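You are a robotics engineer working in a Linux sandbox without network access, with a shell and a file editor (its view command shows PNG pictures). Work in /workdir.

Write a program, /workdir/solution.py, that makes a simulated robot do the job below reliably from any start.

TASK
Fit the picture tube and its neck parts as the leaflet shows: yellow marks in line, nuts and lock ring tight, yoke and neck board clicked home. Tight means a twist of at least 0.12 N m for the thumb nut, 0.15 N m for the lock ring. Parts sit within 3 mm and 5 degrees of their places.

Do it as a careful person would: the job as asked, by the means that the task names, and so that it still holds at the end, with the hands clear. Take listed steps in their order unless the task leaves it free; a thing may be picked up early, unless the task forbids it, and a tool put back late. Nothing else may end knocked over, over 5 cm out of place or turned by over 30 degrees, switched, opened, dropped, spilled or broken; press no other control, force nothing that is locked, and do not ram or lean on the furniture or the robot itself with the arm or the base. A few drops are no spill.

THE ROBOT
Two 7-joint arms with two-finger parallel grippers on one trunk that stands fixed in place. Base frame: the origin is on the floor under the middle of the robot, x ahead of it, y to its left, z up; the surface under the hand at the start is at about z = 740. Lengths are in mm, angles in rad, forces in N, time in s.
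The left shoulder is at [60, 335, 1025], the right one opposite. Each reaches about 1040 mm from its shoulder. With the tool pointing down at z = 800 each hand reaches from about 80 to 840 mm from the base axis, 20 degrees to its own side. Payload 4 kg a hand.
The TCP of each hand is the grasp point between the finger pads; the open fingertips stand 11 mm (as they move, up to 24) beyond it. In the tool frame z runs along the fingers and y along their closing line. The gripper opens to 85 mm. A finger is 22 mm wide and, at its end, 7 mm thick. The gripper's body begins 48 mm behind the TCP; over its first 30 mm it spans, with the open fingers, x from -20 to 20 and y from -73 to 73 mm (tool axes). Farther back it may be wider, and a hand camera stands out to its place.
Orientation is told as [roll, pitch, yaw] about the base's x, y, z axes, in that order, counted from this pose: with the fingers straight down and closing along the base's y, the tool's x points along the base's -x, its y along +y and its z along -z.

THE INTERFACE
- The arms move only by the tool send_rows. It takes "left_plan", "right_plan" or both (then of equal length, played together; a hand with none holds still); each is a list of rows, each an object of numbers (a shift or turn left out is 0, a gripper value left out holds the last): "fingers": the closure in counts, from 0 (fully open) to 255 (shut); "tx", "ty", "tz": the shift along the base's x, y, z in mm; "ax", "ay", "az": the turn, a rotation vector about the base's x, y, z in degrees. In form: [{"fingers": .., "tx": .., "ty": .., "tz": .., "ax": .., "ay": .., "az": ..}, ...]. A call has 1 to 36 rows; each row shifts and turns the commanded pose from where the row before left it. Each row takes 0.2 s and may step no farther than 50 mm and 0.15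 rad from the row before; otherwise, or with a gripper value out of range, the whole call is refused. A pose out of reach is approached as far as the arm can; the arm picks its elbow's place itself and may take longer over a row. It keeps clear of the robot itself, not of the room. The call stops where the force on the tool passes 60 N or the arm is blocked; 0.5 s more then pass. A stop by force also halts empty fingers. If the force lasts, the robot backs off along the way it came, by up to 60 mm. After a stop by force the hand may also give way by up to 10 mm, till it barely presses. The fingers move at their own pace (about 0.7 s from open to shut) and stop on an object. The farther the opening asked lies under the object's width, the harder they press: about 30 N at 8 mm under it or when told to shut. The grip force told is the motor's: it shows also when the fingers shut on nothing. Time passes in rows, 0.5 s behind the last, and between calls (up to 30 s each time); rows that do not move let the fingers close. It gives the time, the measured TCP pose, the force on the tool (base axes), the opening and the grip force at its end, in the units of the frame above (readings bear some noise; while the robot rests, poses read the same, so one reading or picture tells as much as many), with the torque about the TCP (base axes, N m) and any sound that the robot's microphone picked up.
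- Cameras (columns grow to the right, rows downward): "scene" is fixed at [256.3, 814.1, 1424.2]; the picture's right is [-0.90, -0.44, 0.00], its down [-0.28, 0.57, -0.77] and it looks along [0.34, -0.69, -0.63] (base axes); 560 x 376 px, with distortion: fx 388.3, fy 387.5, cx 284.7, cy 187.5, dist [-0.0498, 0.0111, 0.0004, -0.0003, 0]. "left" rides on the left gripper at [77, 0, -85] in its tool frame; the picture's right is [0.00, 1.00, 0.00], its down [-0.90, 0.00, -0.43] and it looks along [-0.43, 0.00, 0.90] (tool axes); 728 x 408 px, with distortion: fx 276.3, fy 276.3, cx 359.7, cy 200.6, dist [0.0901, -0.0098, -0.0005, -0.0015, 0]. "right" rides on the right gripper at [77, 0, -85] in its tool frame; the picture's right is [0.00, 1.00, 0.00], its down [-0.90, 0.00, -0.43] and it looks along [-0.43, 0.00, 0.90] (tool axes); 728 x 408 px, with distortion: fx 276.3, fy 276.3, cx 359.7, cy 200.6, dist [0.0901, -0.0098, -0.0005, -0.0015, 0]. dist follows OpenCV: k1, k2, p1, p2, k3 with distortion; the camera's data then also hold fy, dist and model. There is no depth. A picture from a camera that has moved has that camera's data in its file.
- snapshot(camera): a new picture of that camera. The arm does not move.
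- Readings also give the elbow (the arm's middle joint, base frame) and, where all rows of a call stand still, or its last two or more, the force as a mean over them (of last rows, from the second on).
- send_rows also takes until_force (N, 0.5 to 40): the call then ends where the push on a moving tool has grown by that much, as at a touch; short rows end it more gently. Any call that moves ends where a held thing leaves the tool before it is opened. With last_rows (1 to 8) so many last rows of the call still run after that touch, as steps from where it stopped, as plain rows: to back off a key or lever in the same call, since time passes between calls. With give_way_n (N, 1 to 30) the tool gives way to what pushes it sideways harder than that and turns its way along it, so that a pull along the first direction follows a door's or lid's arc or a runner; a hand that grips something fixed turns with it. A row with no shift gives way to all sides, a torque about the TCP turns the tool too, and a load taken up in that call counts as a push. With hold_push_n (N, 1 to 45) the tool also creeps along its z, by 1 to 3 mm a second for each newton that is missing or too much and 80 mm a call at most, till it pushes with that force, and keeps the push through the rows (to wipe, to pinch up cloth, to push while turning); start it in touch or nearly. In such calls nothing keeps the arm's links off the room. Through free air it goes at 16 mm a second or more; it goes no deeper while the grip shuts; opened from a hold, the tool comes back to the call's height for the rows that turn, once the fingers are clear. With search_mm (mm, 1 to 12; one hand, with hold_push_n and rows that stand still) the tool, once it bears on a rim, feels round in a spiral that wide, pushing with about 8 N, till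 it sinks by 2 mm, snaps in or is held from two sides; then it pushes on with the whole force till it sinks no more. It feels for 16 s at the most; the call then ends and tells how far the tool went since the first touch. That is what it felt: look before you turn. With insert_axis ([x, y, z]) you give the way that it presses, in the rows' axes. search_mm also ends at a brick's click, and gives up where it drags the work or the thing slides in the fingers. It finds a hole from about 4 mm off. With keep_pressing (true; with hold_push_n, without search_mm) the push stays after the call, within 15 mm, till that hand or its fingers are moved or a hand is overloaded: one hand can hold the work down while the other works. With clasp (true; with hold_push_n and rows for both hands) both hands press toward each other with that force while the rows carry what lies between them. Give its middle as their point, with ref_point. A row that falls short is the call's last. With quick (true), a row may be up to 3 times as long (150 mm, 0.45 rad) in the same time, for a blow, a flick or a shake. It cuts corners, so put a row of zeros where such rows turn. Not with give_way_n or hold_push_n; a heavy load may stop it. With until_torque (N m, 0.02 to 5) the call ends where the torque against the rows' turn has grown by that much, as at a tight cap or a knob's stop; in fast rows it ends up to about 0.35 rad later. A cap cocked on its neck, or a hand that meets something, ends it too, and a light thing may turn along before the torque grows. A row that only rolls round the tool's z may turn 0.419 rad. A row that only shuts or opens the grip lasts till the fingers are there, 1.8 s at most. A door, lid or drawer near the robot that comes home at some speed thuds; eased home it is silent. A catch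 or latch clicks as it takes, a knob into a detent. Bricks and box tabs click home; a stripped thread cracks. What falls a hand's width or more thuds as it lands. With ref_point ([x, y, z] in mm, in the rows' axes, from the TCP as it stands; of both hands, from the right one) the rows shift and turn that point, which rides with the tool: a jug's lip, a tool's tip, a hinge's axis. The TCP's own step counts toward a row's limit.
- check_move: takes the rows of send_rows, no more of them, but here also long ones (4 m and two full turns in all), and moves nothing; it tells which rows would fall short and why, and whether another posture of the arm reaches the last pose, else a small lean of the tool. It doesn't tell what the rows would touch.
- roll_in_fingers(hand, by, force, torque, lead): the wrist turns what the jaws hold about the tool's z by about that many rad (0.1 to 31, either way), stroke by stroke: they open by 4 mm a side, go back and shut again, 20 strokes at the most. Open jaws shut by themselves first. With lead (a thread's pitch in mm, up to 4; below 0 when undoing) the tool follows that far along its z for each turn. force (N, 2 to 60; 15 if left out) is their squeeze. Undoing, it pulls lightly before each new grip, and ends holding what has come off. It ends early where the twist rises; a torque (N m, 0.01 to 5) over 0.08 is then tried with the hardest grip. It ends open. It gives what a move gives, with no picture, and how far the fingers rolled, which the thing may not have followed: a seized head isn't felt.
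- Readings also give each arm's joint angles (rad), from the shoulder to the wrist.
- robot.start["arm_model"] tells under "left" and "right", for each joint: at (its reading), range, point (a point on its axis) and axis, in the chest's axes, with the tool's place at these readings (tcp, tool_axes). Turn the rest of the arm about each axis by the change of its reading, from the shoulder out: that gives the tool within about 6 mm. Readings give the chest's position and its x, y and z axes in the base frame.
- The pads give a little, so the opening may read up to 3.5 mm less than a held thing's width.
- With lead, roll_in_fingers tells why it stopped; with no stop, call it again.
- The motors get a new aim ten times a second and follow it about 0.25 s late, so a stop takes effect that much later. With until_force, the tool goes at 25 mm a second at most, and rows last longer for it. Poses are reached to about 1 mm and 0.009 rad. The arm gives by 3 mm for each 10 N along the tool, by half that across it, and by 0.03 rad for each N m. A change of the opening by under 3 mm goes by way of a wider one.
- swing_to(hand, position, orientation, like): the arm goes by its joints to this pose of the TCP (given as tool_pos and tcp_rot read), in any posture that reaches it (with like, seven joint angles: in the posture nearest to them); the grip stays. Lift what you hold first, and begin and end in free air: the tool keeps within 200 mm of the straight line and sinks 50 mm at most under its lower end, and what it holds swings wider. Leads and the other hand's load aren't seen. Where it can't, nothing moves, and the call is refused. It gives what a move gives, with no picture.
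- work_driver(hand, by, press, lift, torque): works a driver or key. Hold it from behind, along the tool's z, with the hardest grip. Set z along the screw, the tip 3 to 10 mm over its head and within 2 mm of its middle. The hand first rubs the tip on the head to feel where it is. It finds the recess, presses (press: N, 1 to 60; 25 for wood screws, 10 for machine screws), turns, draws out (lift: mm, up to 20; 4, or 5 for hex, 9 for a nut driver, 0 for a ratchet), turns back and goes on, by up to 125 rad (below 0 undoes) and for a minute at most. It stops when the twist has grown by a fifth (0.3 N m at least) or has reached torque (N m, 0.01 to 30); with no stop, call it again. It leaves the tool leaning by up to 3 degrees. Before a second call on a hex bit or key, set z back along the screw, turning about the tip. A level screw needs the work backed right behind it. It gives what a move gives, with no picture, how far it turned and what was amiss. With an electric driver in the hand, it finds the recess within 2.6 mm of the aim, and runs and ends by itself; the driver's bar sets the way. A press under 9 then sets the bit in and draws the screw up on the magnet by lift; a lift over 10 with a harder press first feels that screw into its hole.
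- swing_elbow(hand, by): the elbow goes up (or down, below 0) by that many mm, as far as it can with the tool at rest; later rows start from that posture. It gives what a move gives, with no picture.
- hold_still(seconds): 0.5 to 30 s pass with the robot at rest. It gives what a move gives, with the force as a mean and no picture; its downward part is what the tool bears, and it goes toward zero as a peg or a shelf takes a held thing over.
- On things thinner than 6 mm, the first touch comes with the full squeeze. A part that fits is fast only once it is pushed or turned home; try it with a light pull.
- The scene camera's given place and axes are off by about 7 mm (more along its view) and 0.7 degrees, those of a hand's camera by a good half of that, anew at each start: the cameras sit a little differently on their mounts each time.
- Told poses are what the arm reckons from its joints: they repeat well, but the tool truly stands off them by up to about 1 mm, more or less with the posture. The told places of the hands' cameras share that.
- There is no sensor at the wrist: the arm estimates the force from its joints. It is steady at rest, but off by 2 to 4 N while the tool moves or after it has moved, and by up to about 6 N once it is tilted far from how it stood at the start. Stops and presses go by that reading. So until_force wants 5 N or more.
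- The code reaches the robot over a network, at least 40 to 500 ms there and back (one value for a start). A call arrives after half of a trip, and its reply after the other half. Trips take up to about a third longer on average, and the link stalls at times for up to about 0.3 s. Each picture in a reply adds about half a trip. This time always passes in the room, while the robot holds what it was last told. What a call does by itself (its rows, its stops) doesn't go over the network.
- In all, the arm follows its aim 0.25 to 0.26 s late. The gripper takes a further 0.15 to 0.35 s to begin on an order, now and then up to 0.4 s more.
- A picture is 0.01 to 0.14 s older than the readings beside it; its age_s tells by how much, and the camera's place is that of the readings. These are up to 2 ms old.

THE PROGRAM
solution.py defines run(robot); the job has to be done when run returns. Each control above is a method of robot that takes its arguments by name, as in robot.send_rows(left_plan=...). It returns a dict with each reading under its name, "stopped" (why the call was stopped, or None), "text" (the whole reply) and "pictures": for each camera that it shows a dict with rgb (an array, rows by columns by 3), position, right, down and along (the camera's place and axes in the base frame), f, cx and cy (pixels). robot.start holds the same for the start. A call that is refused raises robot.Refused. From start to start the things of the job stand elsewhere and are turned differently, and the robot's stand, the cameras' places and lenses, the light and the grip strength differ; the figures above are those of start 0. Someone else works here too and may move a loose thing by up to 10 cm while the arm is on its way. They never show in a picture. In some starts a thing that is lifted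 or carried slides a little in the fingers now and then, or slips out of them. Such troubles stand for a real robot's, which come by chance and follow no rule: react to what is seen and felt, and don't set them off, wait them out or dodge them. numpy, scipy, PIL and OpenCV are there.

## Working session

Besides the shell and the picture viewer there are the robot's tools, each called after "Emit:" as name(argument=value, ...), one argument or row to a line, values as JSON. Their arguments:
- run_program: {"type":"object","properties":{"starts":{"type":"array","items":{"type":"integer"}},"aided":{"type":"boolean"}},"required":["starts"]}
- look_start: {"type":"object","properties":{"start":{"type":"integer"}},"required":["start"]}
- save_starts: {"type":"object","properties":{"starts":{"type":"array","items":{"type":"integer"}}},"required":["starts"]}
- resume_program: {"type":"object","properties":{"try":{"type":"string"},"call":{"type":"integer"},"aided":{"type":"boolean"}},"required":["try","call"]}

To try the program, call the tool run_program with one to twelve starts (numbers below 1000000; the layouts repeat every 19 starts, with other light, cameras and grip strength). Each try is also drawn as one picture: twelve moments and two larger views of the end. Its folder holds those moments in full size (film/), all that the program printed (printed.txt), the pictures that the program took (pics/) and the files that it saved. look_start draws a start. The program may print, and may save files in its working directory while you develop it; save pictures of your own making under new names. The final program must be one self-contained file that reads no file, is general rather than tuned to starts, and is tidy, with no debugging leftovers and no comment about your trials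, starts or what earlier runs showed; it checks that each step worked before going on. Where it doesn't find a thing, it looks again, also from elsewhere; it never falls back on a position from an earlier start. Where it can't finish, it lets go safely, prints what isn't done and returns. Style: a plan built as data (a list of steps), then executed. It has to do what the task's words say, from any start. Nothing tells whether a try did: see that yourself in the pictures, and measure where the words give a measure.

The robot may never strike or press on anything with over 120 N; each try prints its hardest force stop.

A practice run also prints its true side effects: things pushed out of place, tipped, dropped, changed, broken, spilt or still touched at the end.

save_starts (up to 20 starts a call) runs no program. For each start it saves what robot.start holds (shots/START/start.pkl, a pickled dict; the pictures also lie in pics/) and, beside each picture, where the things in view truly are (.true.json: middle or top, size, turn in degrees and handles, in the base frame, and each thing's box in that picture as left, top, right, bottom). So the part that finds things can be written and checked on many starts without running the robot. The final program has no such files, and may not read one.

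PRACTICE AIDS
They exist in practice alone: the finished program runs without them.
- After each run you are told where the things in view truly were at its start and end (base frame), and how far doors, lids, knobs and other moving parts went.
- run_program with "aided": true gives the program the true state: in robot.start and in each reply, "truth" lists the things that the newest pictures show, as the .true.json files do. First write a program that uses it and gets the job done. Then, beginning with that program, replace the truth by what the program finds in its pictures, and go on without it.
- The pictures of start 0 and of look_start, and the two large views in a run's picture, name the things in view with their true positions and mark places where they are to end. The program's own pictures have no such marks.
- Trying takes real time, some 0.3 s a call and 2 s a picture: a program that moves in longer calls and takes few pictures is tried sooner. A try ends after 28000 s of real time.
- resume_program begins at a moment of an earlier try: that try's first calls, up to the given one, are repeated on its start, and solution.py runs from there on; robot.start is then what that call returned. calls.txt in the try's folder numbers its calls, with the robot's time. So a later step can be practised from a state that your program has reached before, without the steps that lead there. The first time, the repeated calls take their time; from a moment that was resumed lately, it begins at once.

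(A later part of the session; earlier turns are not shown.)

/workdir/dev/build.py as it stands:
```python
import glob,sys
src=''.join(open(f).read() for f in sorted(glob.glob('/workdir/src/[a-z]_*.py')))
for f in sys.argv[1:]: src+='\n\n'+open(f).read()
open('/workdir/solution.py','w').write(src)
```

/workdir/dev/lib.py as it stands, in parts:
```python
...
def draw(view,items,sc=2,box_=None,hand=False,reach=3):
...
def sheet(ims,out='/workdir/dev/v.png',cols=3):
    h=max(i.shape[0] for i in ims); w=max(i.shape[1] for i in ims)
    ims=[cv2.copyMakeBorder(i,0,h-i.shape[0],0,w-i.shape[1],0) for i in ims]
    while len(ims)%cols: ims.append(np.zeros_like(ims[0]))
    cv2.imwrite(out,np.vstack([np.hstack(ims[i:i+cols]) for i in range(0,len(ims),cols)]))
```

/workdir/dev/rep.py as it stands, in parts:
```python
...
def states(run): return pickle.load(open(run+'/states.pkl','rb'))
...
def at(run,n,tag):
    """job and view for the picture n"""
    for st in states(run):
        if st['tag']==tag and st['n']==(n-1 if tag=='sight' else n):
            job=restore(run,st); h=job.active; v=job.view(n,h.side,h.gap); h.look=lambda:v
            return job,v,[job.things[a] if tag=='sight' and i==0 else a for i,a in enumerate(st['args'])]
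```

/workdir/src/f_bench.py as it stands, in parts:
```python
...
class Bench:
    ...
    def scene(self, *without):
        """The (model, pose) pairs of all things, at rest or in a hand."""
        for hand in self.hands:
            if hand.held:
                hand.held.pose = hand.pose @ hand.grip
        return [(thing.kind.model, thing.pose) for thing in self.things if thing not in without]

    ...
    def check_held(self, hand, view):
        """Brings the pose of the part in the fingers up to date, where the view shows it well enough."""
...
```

Emit:
resume_program(
  try="025_start91",
  call=171,
  aided=true,
)

```text
start 91: the program ran to its end; ended at 503 s after 63 calls; force stops 0; side effects: none; picture: runs/026_start91/film.png
truly, at the start (base frame, mm): television front middle [650.0, 60.0, 760.0], turned -90.0 degrees; picture tube middle [651.0, 340.0, 846.0], turned -84.0 degrees; purple magnet ring middle [539.0, -164.0, 758.0], turned 80.0 degrees; purple magnet ring middle [597.0, -263.0, 758.0], turned -100.0 degrees; white magnet ring middle [478.0, -164.0, 758.0], turned 92.0 degrees; white magnet ring middle [538.0, -263.0, 758.0], turned -88.0 degrees; green magnet ring middle [479.0, -263.0, 758.0], turned -76.0 degrees; green magnet ring middle [597.0, -164.0, 758.0], turned 104.0 degrees; thumb nut middle [535.0, 471.0, 749.0], turned -25.0 degrees; thumb nut middle [549.0, 380.0, 757.0], turned 115.0 degrees; thumb nut middle [791.0, 105.0, 749.0], turned 50.0 degrees; thumb nut middle [510.0, 194.0, 749.0], turned -90.0 degrees; deflection yoke middle [805.0, -44.0, 777.0], turned -115.0 degrees; lock ring middle [717.0, -130.0, 754.0], turned -18.0 degrees; neck board middle [519.0, -63.0, 754.0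], turned 165.0 degrees; tube board middle [601.0, 335.0, 747.0], turned -84.0 degrees
truly, at the end (base frame, mm): television front middle [643.0, 105.0, 760.0], turned -91.0 degrees; picture tube middle [643.0, 129.0, 839.0], turned -90.0 degrees; purple magnet ring middle [539.0, -164.0, 758.0], turned 80.0 degrees; purple magnet ring middle [597.0, -263.0, 758.0], turned -100.0 degrees; white magnet ring middle [478.0, -164.0, 758.0], turned 92.0 degrees; white magnet ring middle [538.0, -263.0, 758.0], turned -88.0 degrees; green magnet ring middle [479.0, -263.0, 758.0], turned -76.0 degrees; green magnet ring middle [597.0, -164.0, 758.0], turned 104.0 degrees; thumb nut middle [708.0, 209.0, 782.0], turned -57.0 degrees; thumb nut middle [578.0, 51.0, 782.0], turned 67.0 degrees; thumb nut middle [706.0, 49.0, 777.0], turned 27.0 degrees; thumb nut middle [580.0, 211.0, 782.0], turned -88.0 degrees; deflection yoke middle [805.0, -44.0, 777.0], turned -115.0 degrees; lock ring middle [717.0, -130.0, 754.0], turned -18.0 degrees; neck board middle [519.0, -63.0, 754.0], turned 165.0 degrees; picture tube leaflet middle [966.0, 105.0, 873.0], turned -89.0 degrees
counts 200 18.1 0.0
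counts 215 15.5 4.7
counts 230 15.5 15.7
counts 240 15.5 20.6
counts 248 15.5 23.0
counts 253 15.5 23.0
counts 254 15.5 23.0
counts 255 15.5 23.0
start tool -74.2 Tz -0.08 gap 15.5 23.0 None (-62.0, 769.0, {})
120 tool 165.9 Tz -0.05 gap 15.5 23.1 None (179.0, 769.0, {})
step tool 154.2 Tz 0.03 gap 15.5 22.8 None (168.0, 769.0, {})
step tool 141.9 Tz 0.0 gap 14.8 23.1 None (162.0, 769.0, {})
step tool 130.0 Tz 0.03 gap 14.8 23.1 None (150.0, 769.0, {})
step tool 118.3 Tz 0.05 gap 14.8 22.7 None (139.0, 769.0, {})
step tool 106.2 Tz -0.01 gap 14.8 22.3 None (127.0, 769.0, {})
step tool 94.1 Tz 0.01 gap 14.8 22.8 None (115.0, 769.0, {})
step tool 82.1 Tz 0.01 gap 14.8 22.4 None (103.0, 768.0, {})
step tool 70.1 Tz -0.09 gap 14.8 22.2 None (91.0, 768.0, {})
step tool 58.1 Tz -0.03 gap 14.8 22.7 None (79.0, 768.0, {})
step tool 46.0 Tz 0.04 gap 14.8 22.8 None (67.0, 768.0, {})
step tool 34.2 Tz 0.01 gap 14.8 22.9 None (55.0, 768.0, {})
step tool 22.2 Tz -0.04 gap 14.8 22.3 None (45.0, 768.0, {})
step tool 10.4 Tz 0.24 gap 14.8 22.6 None (35.0, 768.0, {})
step tool -1.5 Tz 0.13 gap 15.5 22.8 None (29.0, 768.0, {})
back tool 138.3 Tz -0.07 gap 25.2 0.0 None (28.0, 768.0, {})
roll 0.12 tool 137.9 Tz -0.17 gap 23.3 0.0 the twist at the wrist rose to the torqu (28.0, 768.0, {})
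['fingers rolled: 0.0', 'strokes: 2', 'stopped: the twist at the wrist rose to the torque asked for']
roll 0.2 tool 103.5 Tz -0.11 gap 23.7 0.1 None (28.0, 768.0, {})
['fingers rolled: 0.593', 'strokes: 1']
roll 0.3 tool 69.1 Tz -0.04 gap 24.1 0.0 None (27.0, 768.0, {})
['fingers rolled: 0.593', 'strokes: 1']
```

```bash
cd /workdir; python3 dev/build.py; awk '/STEP nut 4 fit/{f=1} f{print} /check_seated SETBACK/{exit}' runs/025_start87/log.txt | cut -c1-250 | head -48; cat > /tmp/v2.py <<'E'
exec(open('/workdir/dev/rep.py').read())
ims=[]
run='runs/025_start87'
for st in states(run):
    if st['tag']=='held' and 150<st['n']<170:
        job,v,a=at(run,st['n'],'held'); h=job.active; job.scene()
        ims.append(draw(v,[(NUT,h.held.pose)],sc=3,box_=[260,200,460,380])); job.check_held(h,v); job.scene()
        ims.append(draw(v,[(NUT,h.held.pose)],sc=3,box_=[260,200,460,380]))
sheet(ims,cols=2)
E
python3 /tmp/v2.py
```

```text
STEP nut 4 fit_part #152 t317
   choose left direct=True lean 12 heading 89>153 strain 0.39 0.21 cpu0.1
   #153 322.1 send_ l n17 [-223.2  332.1   23.8    0.9   -0.5 -118. ] f74  -> [429.8 367.8 857.3] [  0.   0. 145.] F[ 0.7  0.1 -0.5] T[-0.15, 0.06, 0.09] g60.0/0 q[-19  25 -18 116  12  40  29]  
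   sight @154 nut [431.2 367.2 749. ] y-0.0 t0.0 | err [-0.8 -0.8  0. ] dy-0 truetilt 0 foot 740.0 moved [0.5 0. ] 0.93(c0.94 e0.97) 0.94(c0.95 e0.97) 0.80(c0.92 e0.73) 0.58(c0.80 e0.45) cpu0.8
   choose left direct=True lean 12 heading 89>153 strain 0.39 0.21 cpu0.1
   #155 326.1 send_ l n8 [  0.1   4.2 -62.7 -10.5  -7.1 -39.7] f154  -> [430.3 372.1 794.6] [  0.1  12.  104.8] F[-1.   0.5 -0.4] T[-0.2, -0.23, -0.04] g34.0/0 q[-39  38 -32 120  15  28  75]  
   sight @156 nut [431.7 367.  749. ] y0.0 t0.0 | err [-0.3 -1.   0. ] dy-0 truetilt 0 foot 740.0 moved [0.5 0. ] 0.95(c0.98 e0.94) 0.94(c0.97 e0.93) 0.81(c0.95 e0.71) 0.60(c0.89 e0.36) cpu0.6
   grasp
   #157 329.1 send_ l n5 [  0.2  -0.2 -21.8   0.    0.   -0. ] {'until_force': 8} -> [430.3 372.  772.5] [  0.   12.  104.8] F[-0.5  0.6  0.4] T[-0.18, -0.15, -0.05] g34.0/0 q[-37  40 -29 120  17  24  74]  
   #158 330.5 send_ l n1 [0 0 0 0 0 0] f255  -> [430.4 372.2 772.9] [  0.   11.9 104.8] F[-0.5  1.   0.4] T[-0.23, -0.2, -0.03] g15.6/28 q[-37  40 -29 120  17  24  74]  
   #159 332.8 send_ l n4 [ 0.  0. 25.  0.  0.  0.]  -> [429.4 371.6 796.5] [  0.   12.  104.8] F[ 0.1  0.4 -1. ] T[-0.25, -0.02, -0.03] g15.6/28 q[-39  37 -32 120  15  28  75]  
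   put
   #160 339.6 send_ l n26 [ 166.7 -529.    37.2    0.    -0.     7.9]  -> [ 597.6 -156.1  833.9] [  0.1  11.8 112.9] F[ 0.3  0.3 -0.8] T[-0.19, -0.02, 0.01] g15.6/28 q[ 32  63 -24  46  18  63  19]  
   check_held @161 nut [ 598.7 -162.   809.6] y8.1 t0.6 | err [-0.3 -1.  -0.4] dy-0 truetilt 1 foot 801.0 change [-0.9 -1.1 -0.4] [-0.7 -0.2  0. ] 0.78(c0.81 e0.91) cpu0.1
   check_work @161 front [616.  -40.7 759.2] y112.8 t0.2 | err [-1.  -0.7 -0.8] dy-0 truetilt 0 foot 740.0 change [-0.6  0.1 -0.4] [ 0.2  0.2 -0.1] e0.93 n118 cpu0.1
   #162 341.3 send_ l n1 [-0.9 -0.7 -0.2  0.7  0.2 -0.3]  -> [ 596.  -156.8  834.3] [  0.1  11.3 112.9] F[ 0.2  0.7 -0.1] T[-0.2, -0.03, 0.05] g15.6/28 q[ 32  63 -24  45  18  64  19]  
   #163 343.0 send_ l n4 [  0.6   0.2 -15.6   0.    0.   -0. ] {'until_force': 7} -> [ 597.7 -156.5  818.6] [  0.1  11.3 112.9] F[ 0.6 -0.3  0.8] T[-0.09, 0.06, -0.02] g15.6/28 q[ 32  64 -24  45  18  63  19]  
   check_held @164 nut [ 596.7 -157.1  786.3] y8.1 t13.0 | err [-3.3  3.9 -8.7] dy-0 truetilt 1 foot 785.0 change [-2.9  6.9 -7.8] [11.8  5.8  0. ] 0.68(c0.79 e0.73) 0.81(c0.94 e0.72) cpu0.2
   check_work @164 front [616.  -40.9 759.2] y112.9 t0.2 | err [-1.  -0.9 -0.8] dy-0 truetilt 0 foot 740.0 change [ 0.  -0.1  0. ] [ 0.  -0.   0.1] e0.95 n110 cpu0.1
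   #165 344.9 send_ l n2 [ -2.1   1.    7.2 -11.5  -5.7  -0.2]  -> [ 594.6 -155.4  826.9] [ -1.1  23.8 112.2] F[-0.4  0.1 -0.6] T[-0.09, -0.02, -0.13] g15.6/28 q[ 23  58 -32  67  25  40  15]  
   #166 346.1 send_ l n1 [ 0.9 -0.4 -1.   0.   0.   0. ]  -> [ 596.  -156.1  824.8] [ -1.   23.7 112.3] F[-0.3 -0.3 -0.8] T[-0.04, 0.0, -0.13] g15.6/28 q[ 23  59 -32  66  25  40  15]  
   #167 347.1 send_ l n1 [-0.5  0.3  1.1  0.   0.   0. ]  -> [ 595.6 -155.5  826.2] [ -1.1  23.8 112.3] F[-0.9 -0.3 -0.4] T[-0.03, -0.1, -0.1] g15.6/28 q[ 23  58 -32  66  25  40  15]  
   #168 348.9 send_ l n5 [  0.    0.  -18.4   0.    0.    0. ] {'until_force': 6} -> [ 595.5 -156.4  811.2] [ -1.1  24.  112.2] F[-1.3 -0.7  4.5] T[-0.01, -0.13, -0.07] g14.8/28 q[ 23  60 -32  67  25  38  15]  
   #169 350.7 send_ l n1 [0 0 0 0 0 0] f154  -> [ 595.6 -156.5  811.3] [ -1.1  24.1 112.2] F[-0.8 -0.6 -0.3] T[-0.07, -0.13, -0.11] g34.0/0 q[ 23  60 -32  67  25  38  15]  
   #170 352.0 send_ l n2 [ 0.  0. 28.  0.  0.  0.]  -> [ 594.8 -155.1  835.1] [ -1.1  24.  112.2] F[-0.9 -0.4 -0.3] T[0.01, -0.13, 0.01] g34.0/0 q[ 23  58 -32  66  25  40  15]  
   check_work @171 front [615.6 -40.6 759.4] y112.9 t0.1 | err [-1.4 -0.6 -0.6] dy-0 truetilt 0 foot 740.0 change [-0.3  0.2  0.2] [-0.  -0.1 -0. ] e1.00 n59 cpu0.1
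   #172 355.5 send_ l n9 [-48.3  40.1  55.5  17.9  18.5  43.4]  -> [ 546.3 -115.3  891. ] [  0.   -0.2 157.2] F[ 1.  -0.5 -0.2] T[-0.08, 0.17, 0.06] g34.0/0 q[ 37  58 -18  43  16  81 -26]  
   check_work @173 front [616.  -40.4 758.9] y112.9 t0.2 | err [-1.  -0.4 -1.1] dy-0 truetilt 0 foot 740.0 change [ 0.3  0.1 -0.4] [-0.2  0.  -0. ] e0.98 n180 cpu0.1
   #174 358.3 send_ l n6 [  0.5   0.6  -0.5  -0.2  -0.2 -40.1]  -> [ 547.4 -115.3  890.4] [  0.1   0.3 116.7] F[-0.2  0.   0.6] T[-0.2, -0.13, -0.07] g34.0/0 q[ 34  59 -25  44  21  81  12]  
   check_work @175 front [615.9 -40.7 758.9] y112.9 t0.1 | err [-1.1 -0.7 -1.1] dy-0 truetilt 0 foot 740.0 change [-0.1 -0.2 -0. ] [ 0.1 -0.   0. ] e0.98 n123 cpu0.1
   check_seated SETBACK the nut doesn't sit in its place @175 0.15(c0.30 e0.00) (np.float64(0.0), 53)
```

View /workdir/dev/v.png

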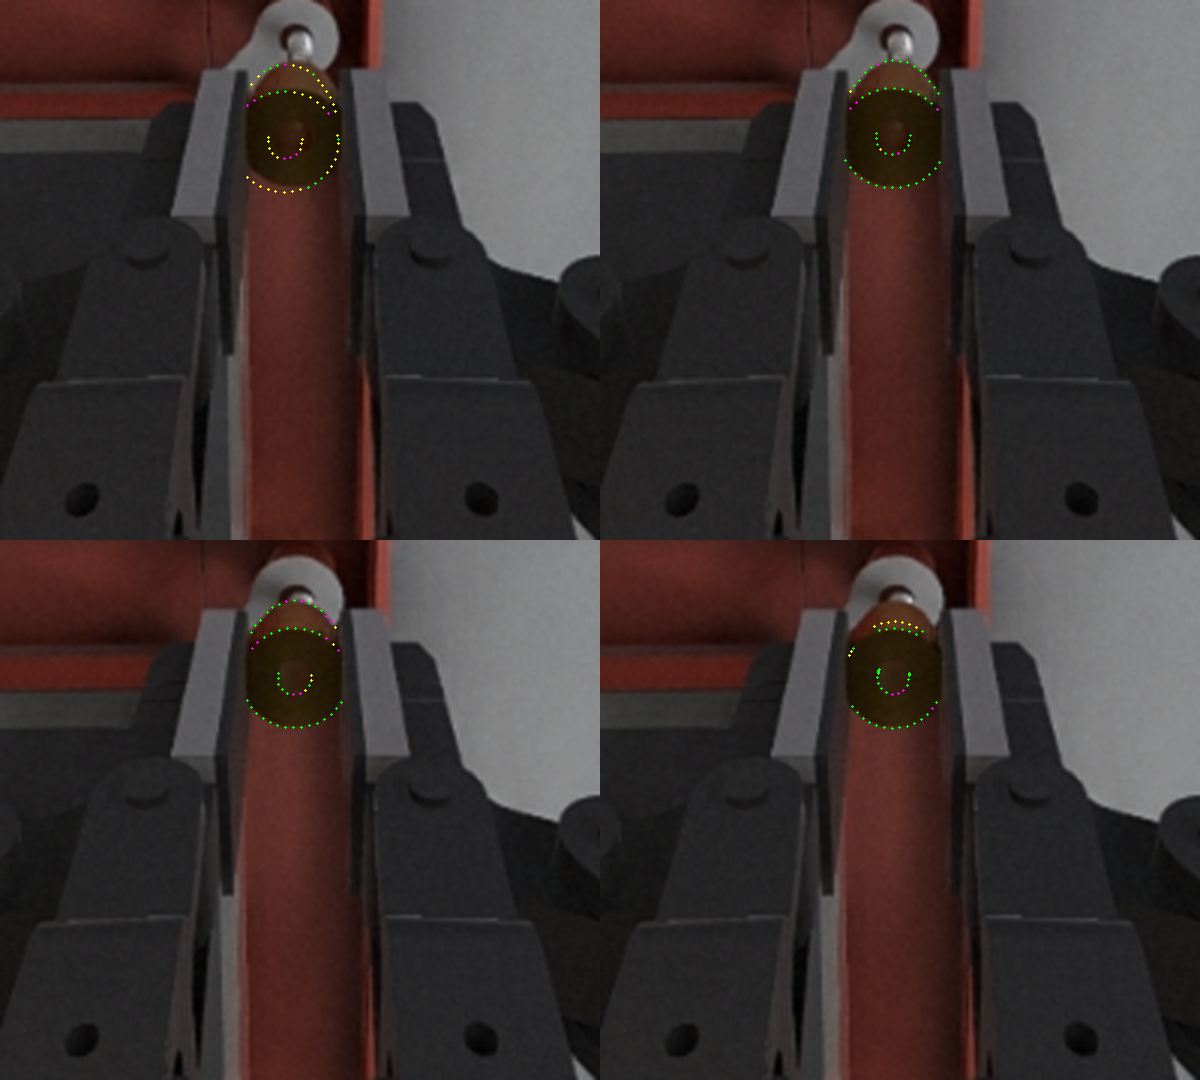

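```bash
cd /workdir && wc -l src/*.py && cat src/a_geometry.py src/b_models.py
```

```text
  203 src/a_geometry.py
  111 src/b_models.py
  280 src/c_vision.py
  241 src/d_find.py
  173 src/e_hand.py
  369 src/f_bench.py
  454 src/g_job.py
 1831 total
"""Fits the picture tube and its neck parts into the television front, as the leaflet shows.

Every part has a small model of coloured convex solids. The hand cameras find a part by its colours and fit the
model's outline to the pictures; the same solids keep the hands clear. PLAN, at the end, lists the steps.
Lengths are in mm, angles in degrees, poses are 4 x 4 matrices in the base frame.
"""
import contextlib
import functools
import itertools
from collections import namedtuple

import cv2
import numpy as np
from scipy.spatial.transform import Rotation

TABLE = 740.0
UP = np.array([0.0, 0.0, 1.0])


# ---------------------------------------------------------------------------------------------------- poses

def frame(position=(0, 0, 0), turn=(0, 0, 0)):
    """The pose with this position and this rotation vector."""
    pose = np.eye(4)
    pose[:3, :3] = Rotation.from_rotvec(turn, degrees=True).as_matrix()
    pose[:3, 3] = position
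    return pose


def shift(x=0.0, y=0.0, z=0.0):
    return frame((x, y, z))


def spin(angle):
    return frame(turn=(0, 0, angle))


def inverse(pose):
    return np.linalg.inv(pose)


def place(pose, points):
    return np.asarray(points, float) @ pose[:3, :3].T + pose[:3, 3]


def turn_of(pose):
    return Rotation.from_matrix(pose[:3, :3]).as_rotvec(degrees=True)


def yaw_of(pose):
    """The turn about the vertical that is left once the pose's z is set upright."""
    return np.degrees(np.arctan2(pose[..., 1, 0] - pose[..., 0, 1], pose[..., 0, 0] + pose[..., 1, 1]))


def tilt_of(pose):
    return angle_between(pose[..., :3, 2], UP)


def wrap(angle):
    return (angle + 180.0) % 360.0 - 180.0


def bearing(vectors):
    return np.degrees(np.arctan2(np.asarray(vectors)[..., 1], np.asarray(vectors)[..., 0]))


def angle_between(a, b):
    return np.degrees(np.arccos(np.clip((a * b).sum(axis=-1), -1, 1)))


def unit(vectors):
    return vectors / (np.linalg.norm(vectors, axis=-1, keepdims=True) + 1e-12)


def apart(a, b):
    """The distance and the angle between two poses."""
    return np.linalg.norm(a[:3, 3] - b[:3, 3]), np.linalg.norm(turn_of(inverse(a) @ b))


def alike(poses, pose, distance, angle):
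    """Which of the poses lie within this distance and this angle of a pose."""
    trace = (poses[..., :3, :3] * pose[:3, :3]).sum(axis=(-2, -1))
    near = np.linalg.norm(poses[..., :3, 3] - pose[:3, 3], axis=-1) < distance
    return near & (trace > 1 + 2 * np.cos(np.radians(angle)))


# --------------------------------------------------------------------------------------------------- solids

def circle(radius, z, x=0.0, y=0.0):
    angles = np.linspace(0, 2 * np.pi, int(np.clip(radius * 2.5, 16, 40)), endpoint=False)
    return np.c_[x + radius * np.cos(angles), y + radius * np.sin(angles), np.full(len(angles), float(z))]


def oblong(half_x, half_y, corner, z):
    """A rectangle with round corners."""
    points = [(sx * (half_x - corner) + corner * np.cos(a), sy * (half_y - corner) + corner * np.sin(a), z)
              for k, (sx, sy) in enumerate(((1, 1), (-1, 1), (-1, -1), (1, -1)))
              for a in np.radians(90 * k + np.linspace(0, 90, 8))]
    return np.array(points)


class Solid:
    """A convex body between two level outlines, the upper over the lower; bore is a Solid cut out of it."""

    def __init__(self, low, high, colour, bore=None, at=np.eye(4), traced=True):
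        self.colour, self.bore, self.traced = colour, bore, traced
        low, high = place(at, low), place(at, high)
        after = np.roll(np.arange(len(low)), -1)
        sides = unit(np.cross(high[after] - low, high - low[after]))
        cap = np.tile(at[:3, 2], (len(low), 1))
        self.corners = np.r_[low, high]
        self.normals = np.r_[sides, -cap[:1], cap[:1]]
        self.offsets = (self.corners @ self.normals.T).max(axis=0)
        self.middle = self.corners.mean(axis=0)
        self.radius = np.linalg.norm(self.corners - self.middle, axis=1).max()
        self.edges = [(low, low[after], sides, -cap), (high, high[after], sides, cap),
                      (low[after], high[after], sides, sides[after])]
        if bore is not None:
            self.edges += [(start, end, -side, face) for start, end, side, face in bore.edges[:2]]

    def span(self, origin, rays, faces=slice(None)):
        """How far along each ray it enters and leaves."""
        slope = rays @ self.normals[faces].T
        reach = (self.offsets[faces] - self.normals[faces] @ origin) / np.where(abs(slope) < 1e-9, 1e-9, slope)
        return np.where(slope <= -1e-9, reach, 0).max(axis=1), np.where(slope > -1e-9, reach, np.inf).min(axis=1)

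    def hit(self, origin, rays):
        """How far along each unit ray it is met, or infinity."""
        depth = np.full(len(rays), np.inf)
        near = np.linalg.norm(np.cross(rays, self.middle - origin), axis=1) < self.radius
        if near.any():
            enter, leave = self.span(origin, rays[near])
            if self.bore is not None:
                first, last = self.bore.span(origin, rays[near], slice(-2))
                enter = np.where((first <= enter) & (enter < last), last, enter)
            depth[near] = np.where(enter < leave, enter, np.inf)
        return depth

    def filling(self, count):
        """Points spread through the solid."""
        low, high = np.split(self.corners, 2)
        around, up, out = (np.arange(1, count + 1)[:, None] * (0.8192, 0.6710, 0.5497) % 1).T
        index, part = np.divmod(around * len(low), 1)
        rim = [ring[index.astype(int)] * (1 - part[:, None]) + np.roll(ring, -1, 0)[index.astype(int)] * part[:, None]
               for ring in (low, high)]
        hollow = 0 if self.bore is None else self.bore.radius / self.radius
        out = 0.95 * np.sqrt(hollow + (1 - hollow) * out)[:, None]
        low, high = (ring.mean(axis=0) + (edge - ring.mean(axis=0)) * out for ring, edge in zip((low, high), rim))
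        return low + (high - low) * (0.05 + 0.9 * up[:, None])

    def distance(self, points, hollow=False, faces=slice(None)):
        """A lower bound of each point's distance; below 0 inside. The bore is filled unless hollow is asked for."""
        outside = (points @ self.normals[faces].T - self.offsets[faces]).max(axis=1)
        return np.maximum(outside, -self.bore.distance(points, faces=slice(-2))) if hollow and self.bore else outside


def box(xs, ys, zs, colour, **more):
    outline = [(xs[0], ys[0]), (xs[1], ys[0]), (xs[1], ys[1]), (xs[0], ys[1])]
    return Solid(*[np.c_[outline, [z] * 4] for z in zs], colour, **more)


def drum(radius, zs, colour, top=None, bore=None, x=0.0, y=0.0, **more):
    low = circle(radius, zs[0], x, y)
    high = np.c_[(low[:, :2] - (x, y)) * (top or radius) / radius + (x, y), low[:, 2] * 0 + zs[1]]
    hole = drum(bore, zs, colour, x=x, y=y, **more) if bore else None
    return Solid(low, high, colour, hole, **more)


class Model:
    """A thing made of solids, with points along their edges, `pitch` apart."""

    def __init__(self, solids, pitch=1.5):
        self.solids = solids
        self.colours = np.array([solid.colour for solid in solids] + [""])
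        self.corners = np.concatenate([solid.corners for solid in solids])
        self.middle = (self.corners.min(axis=0) + self.corners.max(axis=0)) / 2
        self.radius = np.linalg.norm(self.corners - self.middle, axis=1).max()
        samples = []
        for index, solid in enumerate(solids):
            for start, end, face, other in (e for edges in solid.edges for e in zip(*edges) if solid.traced):
                count = max(1, int(np.linalg.norm(end - start) / pitch))
                samples += [np.r_[start + (end - start) * (k + 0.5) / count, unit(end - start), face, other, index]
                            for k in range(count)]
        samples = np.reshape(samples, (-1, 13))
        self.points, self.tangents, self.faces, self.others = np.split(samples[:, :12], 4, axis=1)
        self.owners = samples[:, 12].astype(int)
        spread = np.arange(0, len(samples), 1 + len(samples) // 120)
        outward = (1.5 + self.radius / 45) * unit(self.faces + self.others)[spread]
        self.targets = np.concatenate([solid.filling(max(8, 100 // len(solids))) for solid in solids]
                                      + [self.points[spread] + side * outward for side in (-1, 1.5)])

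    def cast(self, pose, origin, rays):
        """For each ray from origin: the index of the first solid it meets (or -1), and how far off."""
        origin, rays = place(inverse(pose), origin), rays @ pose[:3, :3]
        if not (np.linalg.norm(np.cross(rays, self.middle - origin), axis=1) < self.radius).any():
            return np.full(len(rays), -1), np.full(len(rays), np.inf)
        depths = np.array([solid.hit(origin, rays) for solid in self.solids])
        depth = depths.min(axis=0)
        return np.where(np.isfinite(depth), depths.argmin(axis=0), -1), depth

    def distance(self, pose, points, hollow=False):
        points = place(inverse(pose), points)
        return np.min([solid.distance(points, hollow) for solid in self.solids], axis=0)


# ---------------------------------------------------------------------------------------------------- models

# The bounds of hue, saturation and brightness (the grey bench has 1); a colour may have several sets.
COLOURS = {
    "red": [((-3, 15), (0.33, 2), (0.2, 9))],
    "copper": [((12, 28), (0.42, 2), (0.2, 9))],
    "brown": [((19, 36), (0.3, 2), (0.3, 9))],
    "brass": [((32, 45), (0.28, 2), (0.2, 9)), ((32, 70), (0.17, 0.55), (1.2, 9))],
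    "mirror": [((24, 45), (0.28, 2), (0.2, 9)), ((32, 70), (0.17, 0.55), (1.2, 9)), ((9, 45), (0.66, 2), (0.2, 9))],
    "glare": [((32, 45), (0.28, 2), (0.2, 9)), ((32, 70), (0.17, 2), (1.2, 9)), (None, (-1, 2), (1.45, 9))],
    "sheen": [((9, 45), (0.28, 2), (0.2, 9)), ((32, 70), (0.17, 2), (1.2, 9)), (None, (-1, 2), (1.45, 9))],
    "yellow": [((40, 62), (0.42, 2), (0.55, 9))],
    "green": [((114, 154), (0.26, 2), (0.4, 9))],
    "purple": [((252, 292), (0.26, 2), (0.4, 9))],
    "glass": [((75, 190), (0.025, 0.17), (0.35, 1.3))],
    "white": [(None, (-1, 0.2), (1.15, 9))],
    "ivory": [(None, (-1, 0.3), (0.6, 9))],
    "metal": [(None, (-1, 0.22), (0.5, 9))],
    "black": [(None, (-1, 0.24), (-1, 0.62))],
    "pitch": [(None, (-1, 0.3), (-1, 0.4))],
    "dull": [(None, (-1, 0.2), (0.15, 1.05))],
    "bench": [(None, (-1, 0.12), (0.6, 1.24))],
    "hole": [(None, (-1, 2), (-1, 0.7))],
}
BENCH_LIKE = ("ivory", "metal", "dull")
STUDS = [(80, 64), (-80, -64), (80, -64), (-80, 64)]


def front_model():
    (back, ahead), side, wall, floor = (-100, 149.7), 81.85, 19.7, 3.9
    solids = [box((122 - 17, 143), (-62, -16), (floor, 5.5), "brown", traced=False),
              drum(22, (floor, 13), "metal", top=13, x=122, y=28, traced=False),
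              drum(12, (13, 21), "black", x=122, y=28, traced=False),
              box((-12, 12), (-side, -61.9), (floor, floor + 0.3), "yellow"),
              box((-12, 12), (-side - 0.3, -side + 2.8), (7.8, wall + 0.3), "yellow")]
    for xs, ys, top in (((back, ahead), (-side, 2.5 - side), wall), ((back, ahead), (side - 2.5, side), wall),
                        ((back, back + 2.5), (-side, side), wall), ((ahead - 2.5, ahead), (-side, side), wall),
                        ((back, ahead), (-side, -42.4), floor), ((back, ahead), (42.4, side), floor),
                        ((back, -55.25), (-side, side), floor), ((55.25, ahead), (-side, side), floor)):
        solids.append(box(xs, ys, (0, top), "red"))
    for x, y in STUDS:
        solids += [drum(7, (floor, 26.5), "red", x=x, y=y), drum(2.45, (26.5, 37.2), "metal", x=x, y=y),
                   drum(2.45, (37.2, 39.2), "metal", top=1.5, x=x, y=y)]
    return Model(solids, 3)


def tube_model():
    solids = [Solid(oblong(63.5, 50.7, 18.2, 0), oblong(64.5, 51.7, 18.2, 11.9), "glass", traced=False),
              Solid(oblong(65.3, 52.5, 19, 11.9), oblong(65.3, 52.5, 19, 27.5), "metal"),
              Solid(oblong(64.5, 51.7, 18.2, 27.5), oblong(61.95, 49.4, 19.8, 37.8), "glass"),
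              Solid(oblong(61.95, 49.4, 19.8, 37.8), oblong(50, 41.9, 26, 56), "black"),
              Solid(oblong(50, 41.9, 26, 56), oblong(26.05, 26.05, 26.04, 77.7), "black"),
              drum(26.04, (77.7, 103.1), "glass", top=11.8), drum(11, (103.1, 176), "clear", traced=False),
              drum(6, (176, 184), "clear", traced=False), drum(4.4, (184, 184.4), "ivory"),
              box((-12, 12), (-52.8, -51.7), (12.4, 27), "yellow"),
              box((-13, 13), (-8.04, 8.04), (-0.5, 0.2), "yellow", at=frame((0, -46.17, 47), (69.7, 0, 0)))]
    for x, y in STUDS:
        at = shift(x, y) @ spin(bearing((x, 1.128 * y)))
        solids += [drum(8.8, (21.1, 22.7), "metal", bore=3.75, at=at),
                   box((-32, -5), (-6.8, 6.8), (21.1, 22.7), "metal", at=at)]
    return Model(solids, 2.5)


def ring_model(colour):
    """A magnet ring; the sides of a white one lie in shade and are of no use to the eye."""
    layers = [((0, 3.9), "clear"), ((3.9, 4), colour)] if colour == "white" else [((0, 4), colour)]
    return Model([solid for zs, tone in layers for solid in (
        drum(21.04, zs, tone, bore=14.6, traced=tone == colour),
        box((19, 29.9), (-3.74, 3.74), zs, tone, traced=tone == colour))], 1.2)


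FRONT, TUBE = front_model(), tube_model()
NUT = Model([drum(6.74, (0.02, 7.7), "mirror"), drum(8.15, (7.7, 17.7), "mirror"), drum(8.15, (17.7, 17.9), "glare"),
             drum(6.74, (0, 0.02), "sheen"), drum(2.6, (-0.05, 17.95), "hole")], 1)
YOKE = Model([drum(29.06, (0, 8.5), "ivory"), drum(28.4, (8.5, 24.9), "copper", top=22.7),
              drum(22.66, (24.9, 36.1), "black"), drum(14, (36.1, 73.6), "ivory", bore=11.6),
              box((-10.8, 10.8), (-28.9, -18), (20.3, 33.8), "yellow")])
LOCK = Model([drum(20.2, (0, 11.6), "pitch", bore=14.55), drum(20.2, (11.6, 11.8), "dull", bore=14.55)], 1.2)
BOARD = Model([drum(13, (0, 11.6), "ivory"), box((-25, 25), (-25, 25), (11.6, 13.2), "brown"),
               box((-8.85, 8.85), (-9.9, 11.9), (13.2, 27.7), "ivory"),
               box((-10.95, 10.95), (-24, -16.3), (13.2, 20.9), "yellow")])


def finger_tip(gap):
    """How far the fingertips stand beyond the TCP at this opening."""
    return 24.3 - 57.15 + np.sqrt(57.15 ** 2 - (gap / 2 - 6.2) ** 2)


def slab(outline, span, colour, at, **more):
    return Solid(*[np.c_[outline, [z] * len(outline)] for z in span], colour, at=at, **more)


@functools.lru_cache(maxsize=None)
def gripper(gap):
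    """The fingers, their links, the gripper's body and the camera, in the tool frame."""
    half, tip = gap / 2 + 0.13, finger_tip(gap)
    elbow = np.array([55.4, -63.5]) + np.array([6.7, -23.8]) * (gap / 85) ** 0.9
    pad = [(-10.9, tip - 37.3), (10.9, tip - 37.3), (10.9, tip - 3), (8.9, tip), (-8.9, tip), (-10.9, tip - 3)]
    inner = [(half + 2, tip - 37), (8, -72), (20, -82), (half + 17, tip - 46), (half + 12, tip - 37)]
    outer = [(half + 7, tip - 36), (half + 7, tip - 50), elbow + (-6, -6), elbow + (6, -4), (half + 32, tip - 47)]
    solids = []
    for side in (spin(0), spin(180)):
        across, along = side @ frame(turn=(90, 0, 0)), side @ spin(90) @ frame(turn=(90, 0, 0))
        solids += [slab(pad, (-half - 1.65, -half), "black", across), slab(pad, (-half - 6.75, -half - 1.65), "metal", across),
                   slab([(half + 6.75, tip - 5), (half + 6.75, tip - 40), (half + 16, tip - 40), (half + 11, tip - 5)],
                        (-7.5, 7.5), "black", along, traced=False),
                   slab(inner, (-19.5, 19.5), "black", along, traced=False),
                   slab(outer, (-13.5, 13.5), "black", along, traced=False)]
    return Model(solids + [box((-20, 20), (-38, 38), (-100, -48), "black", traced=False)], 1)
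```

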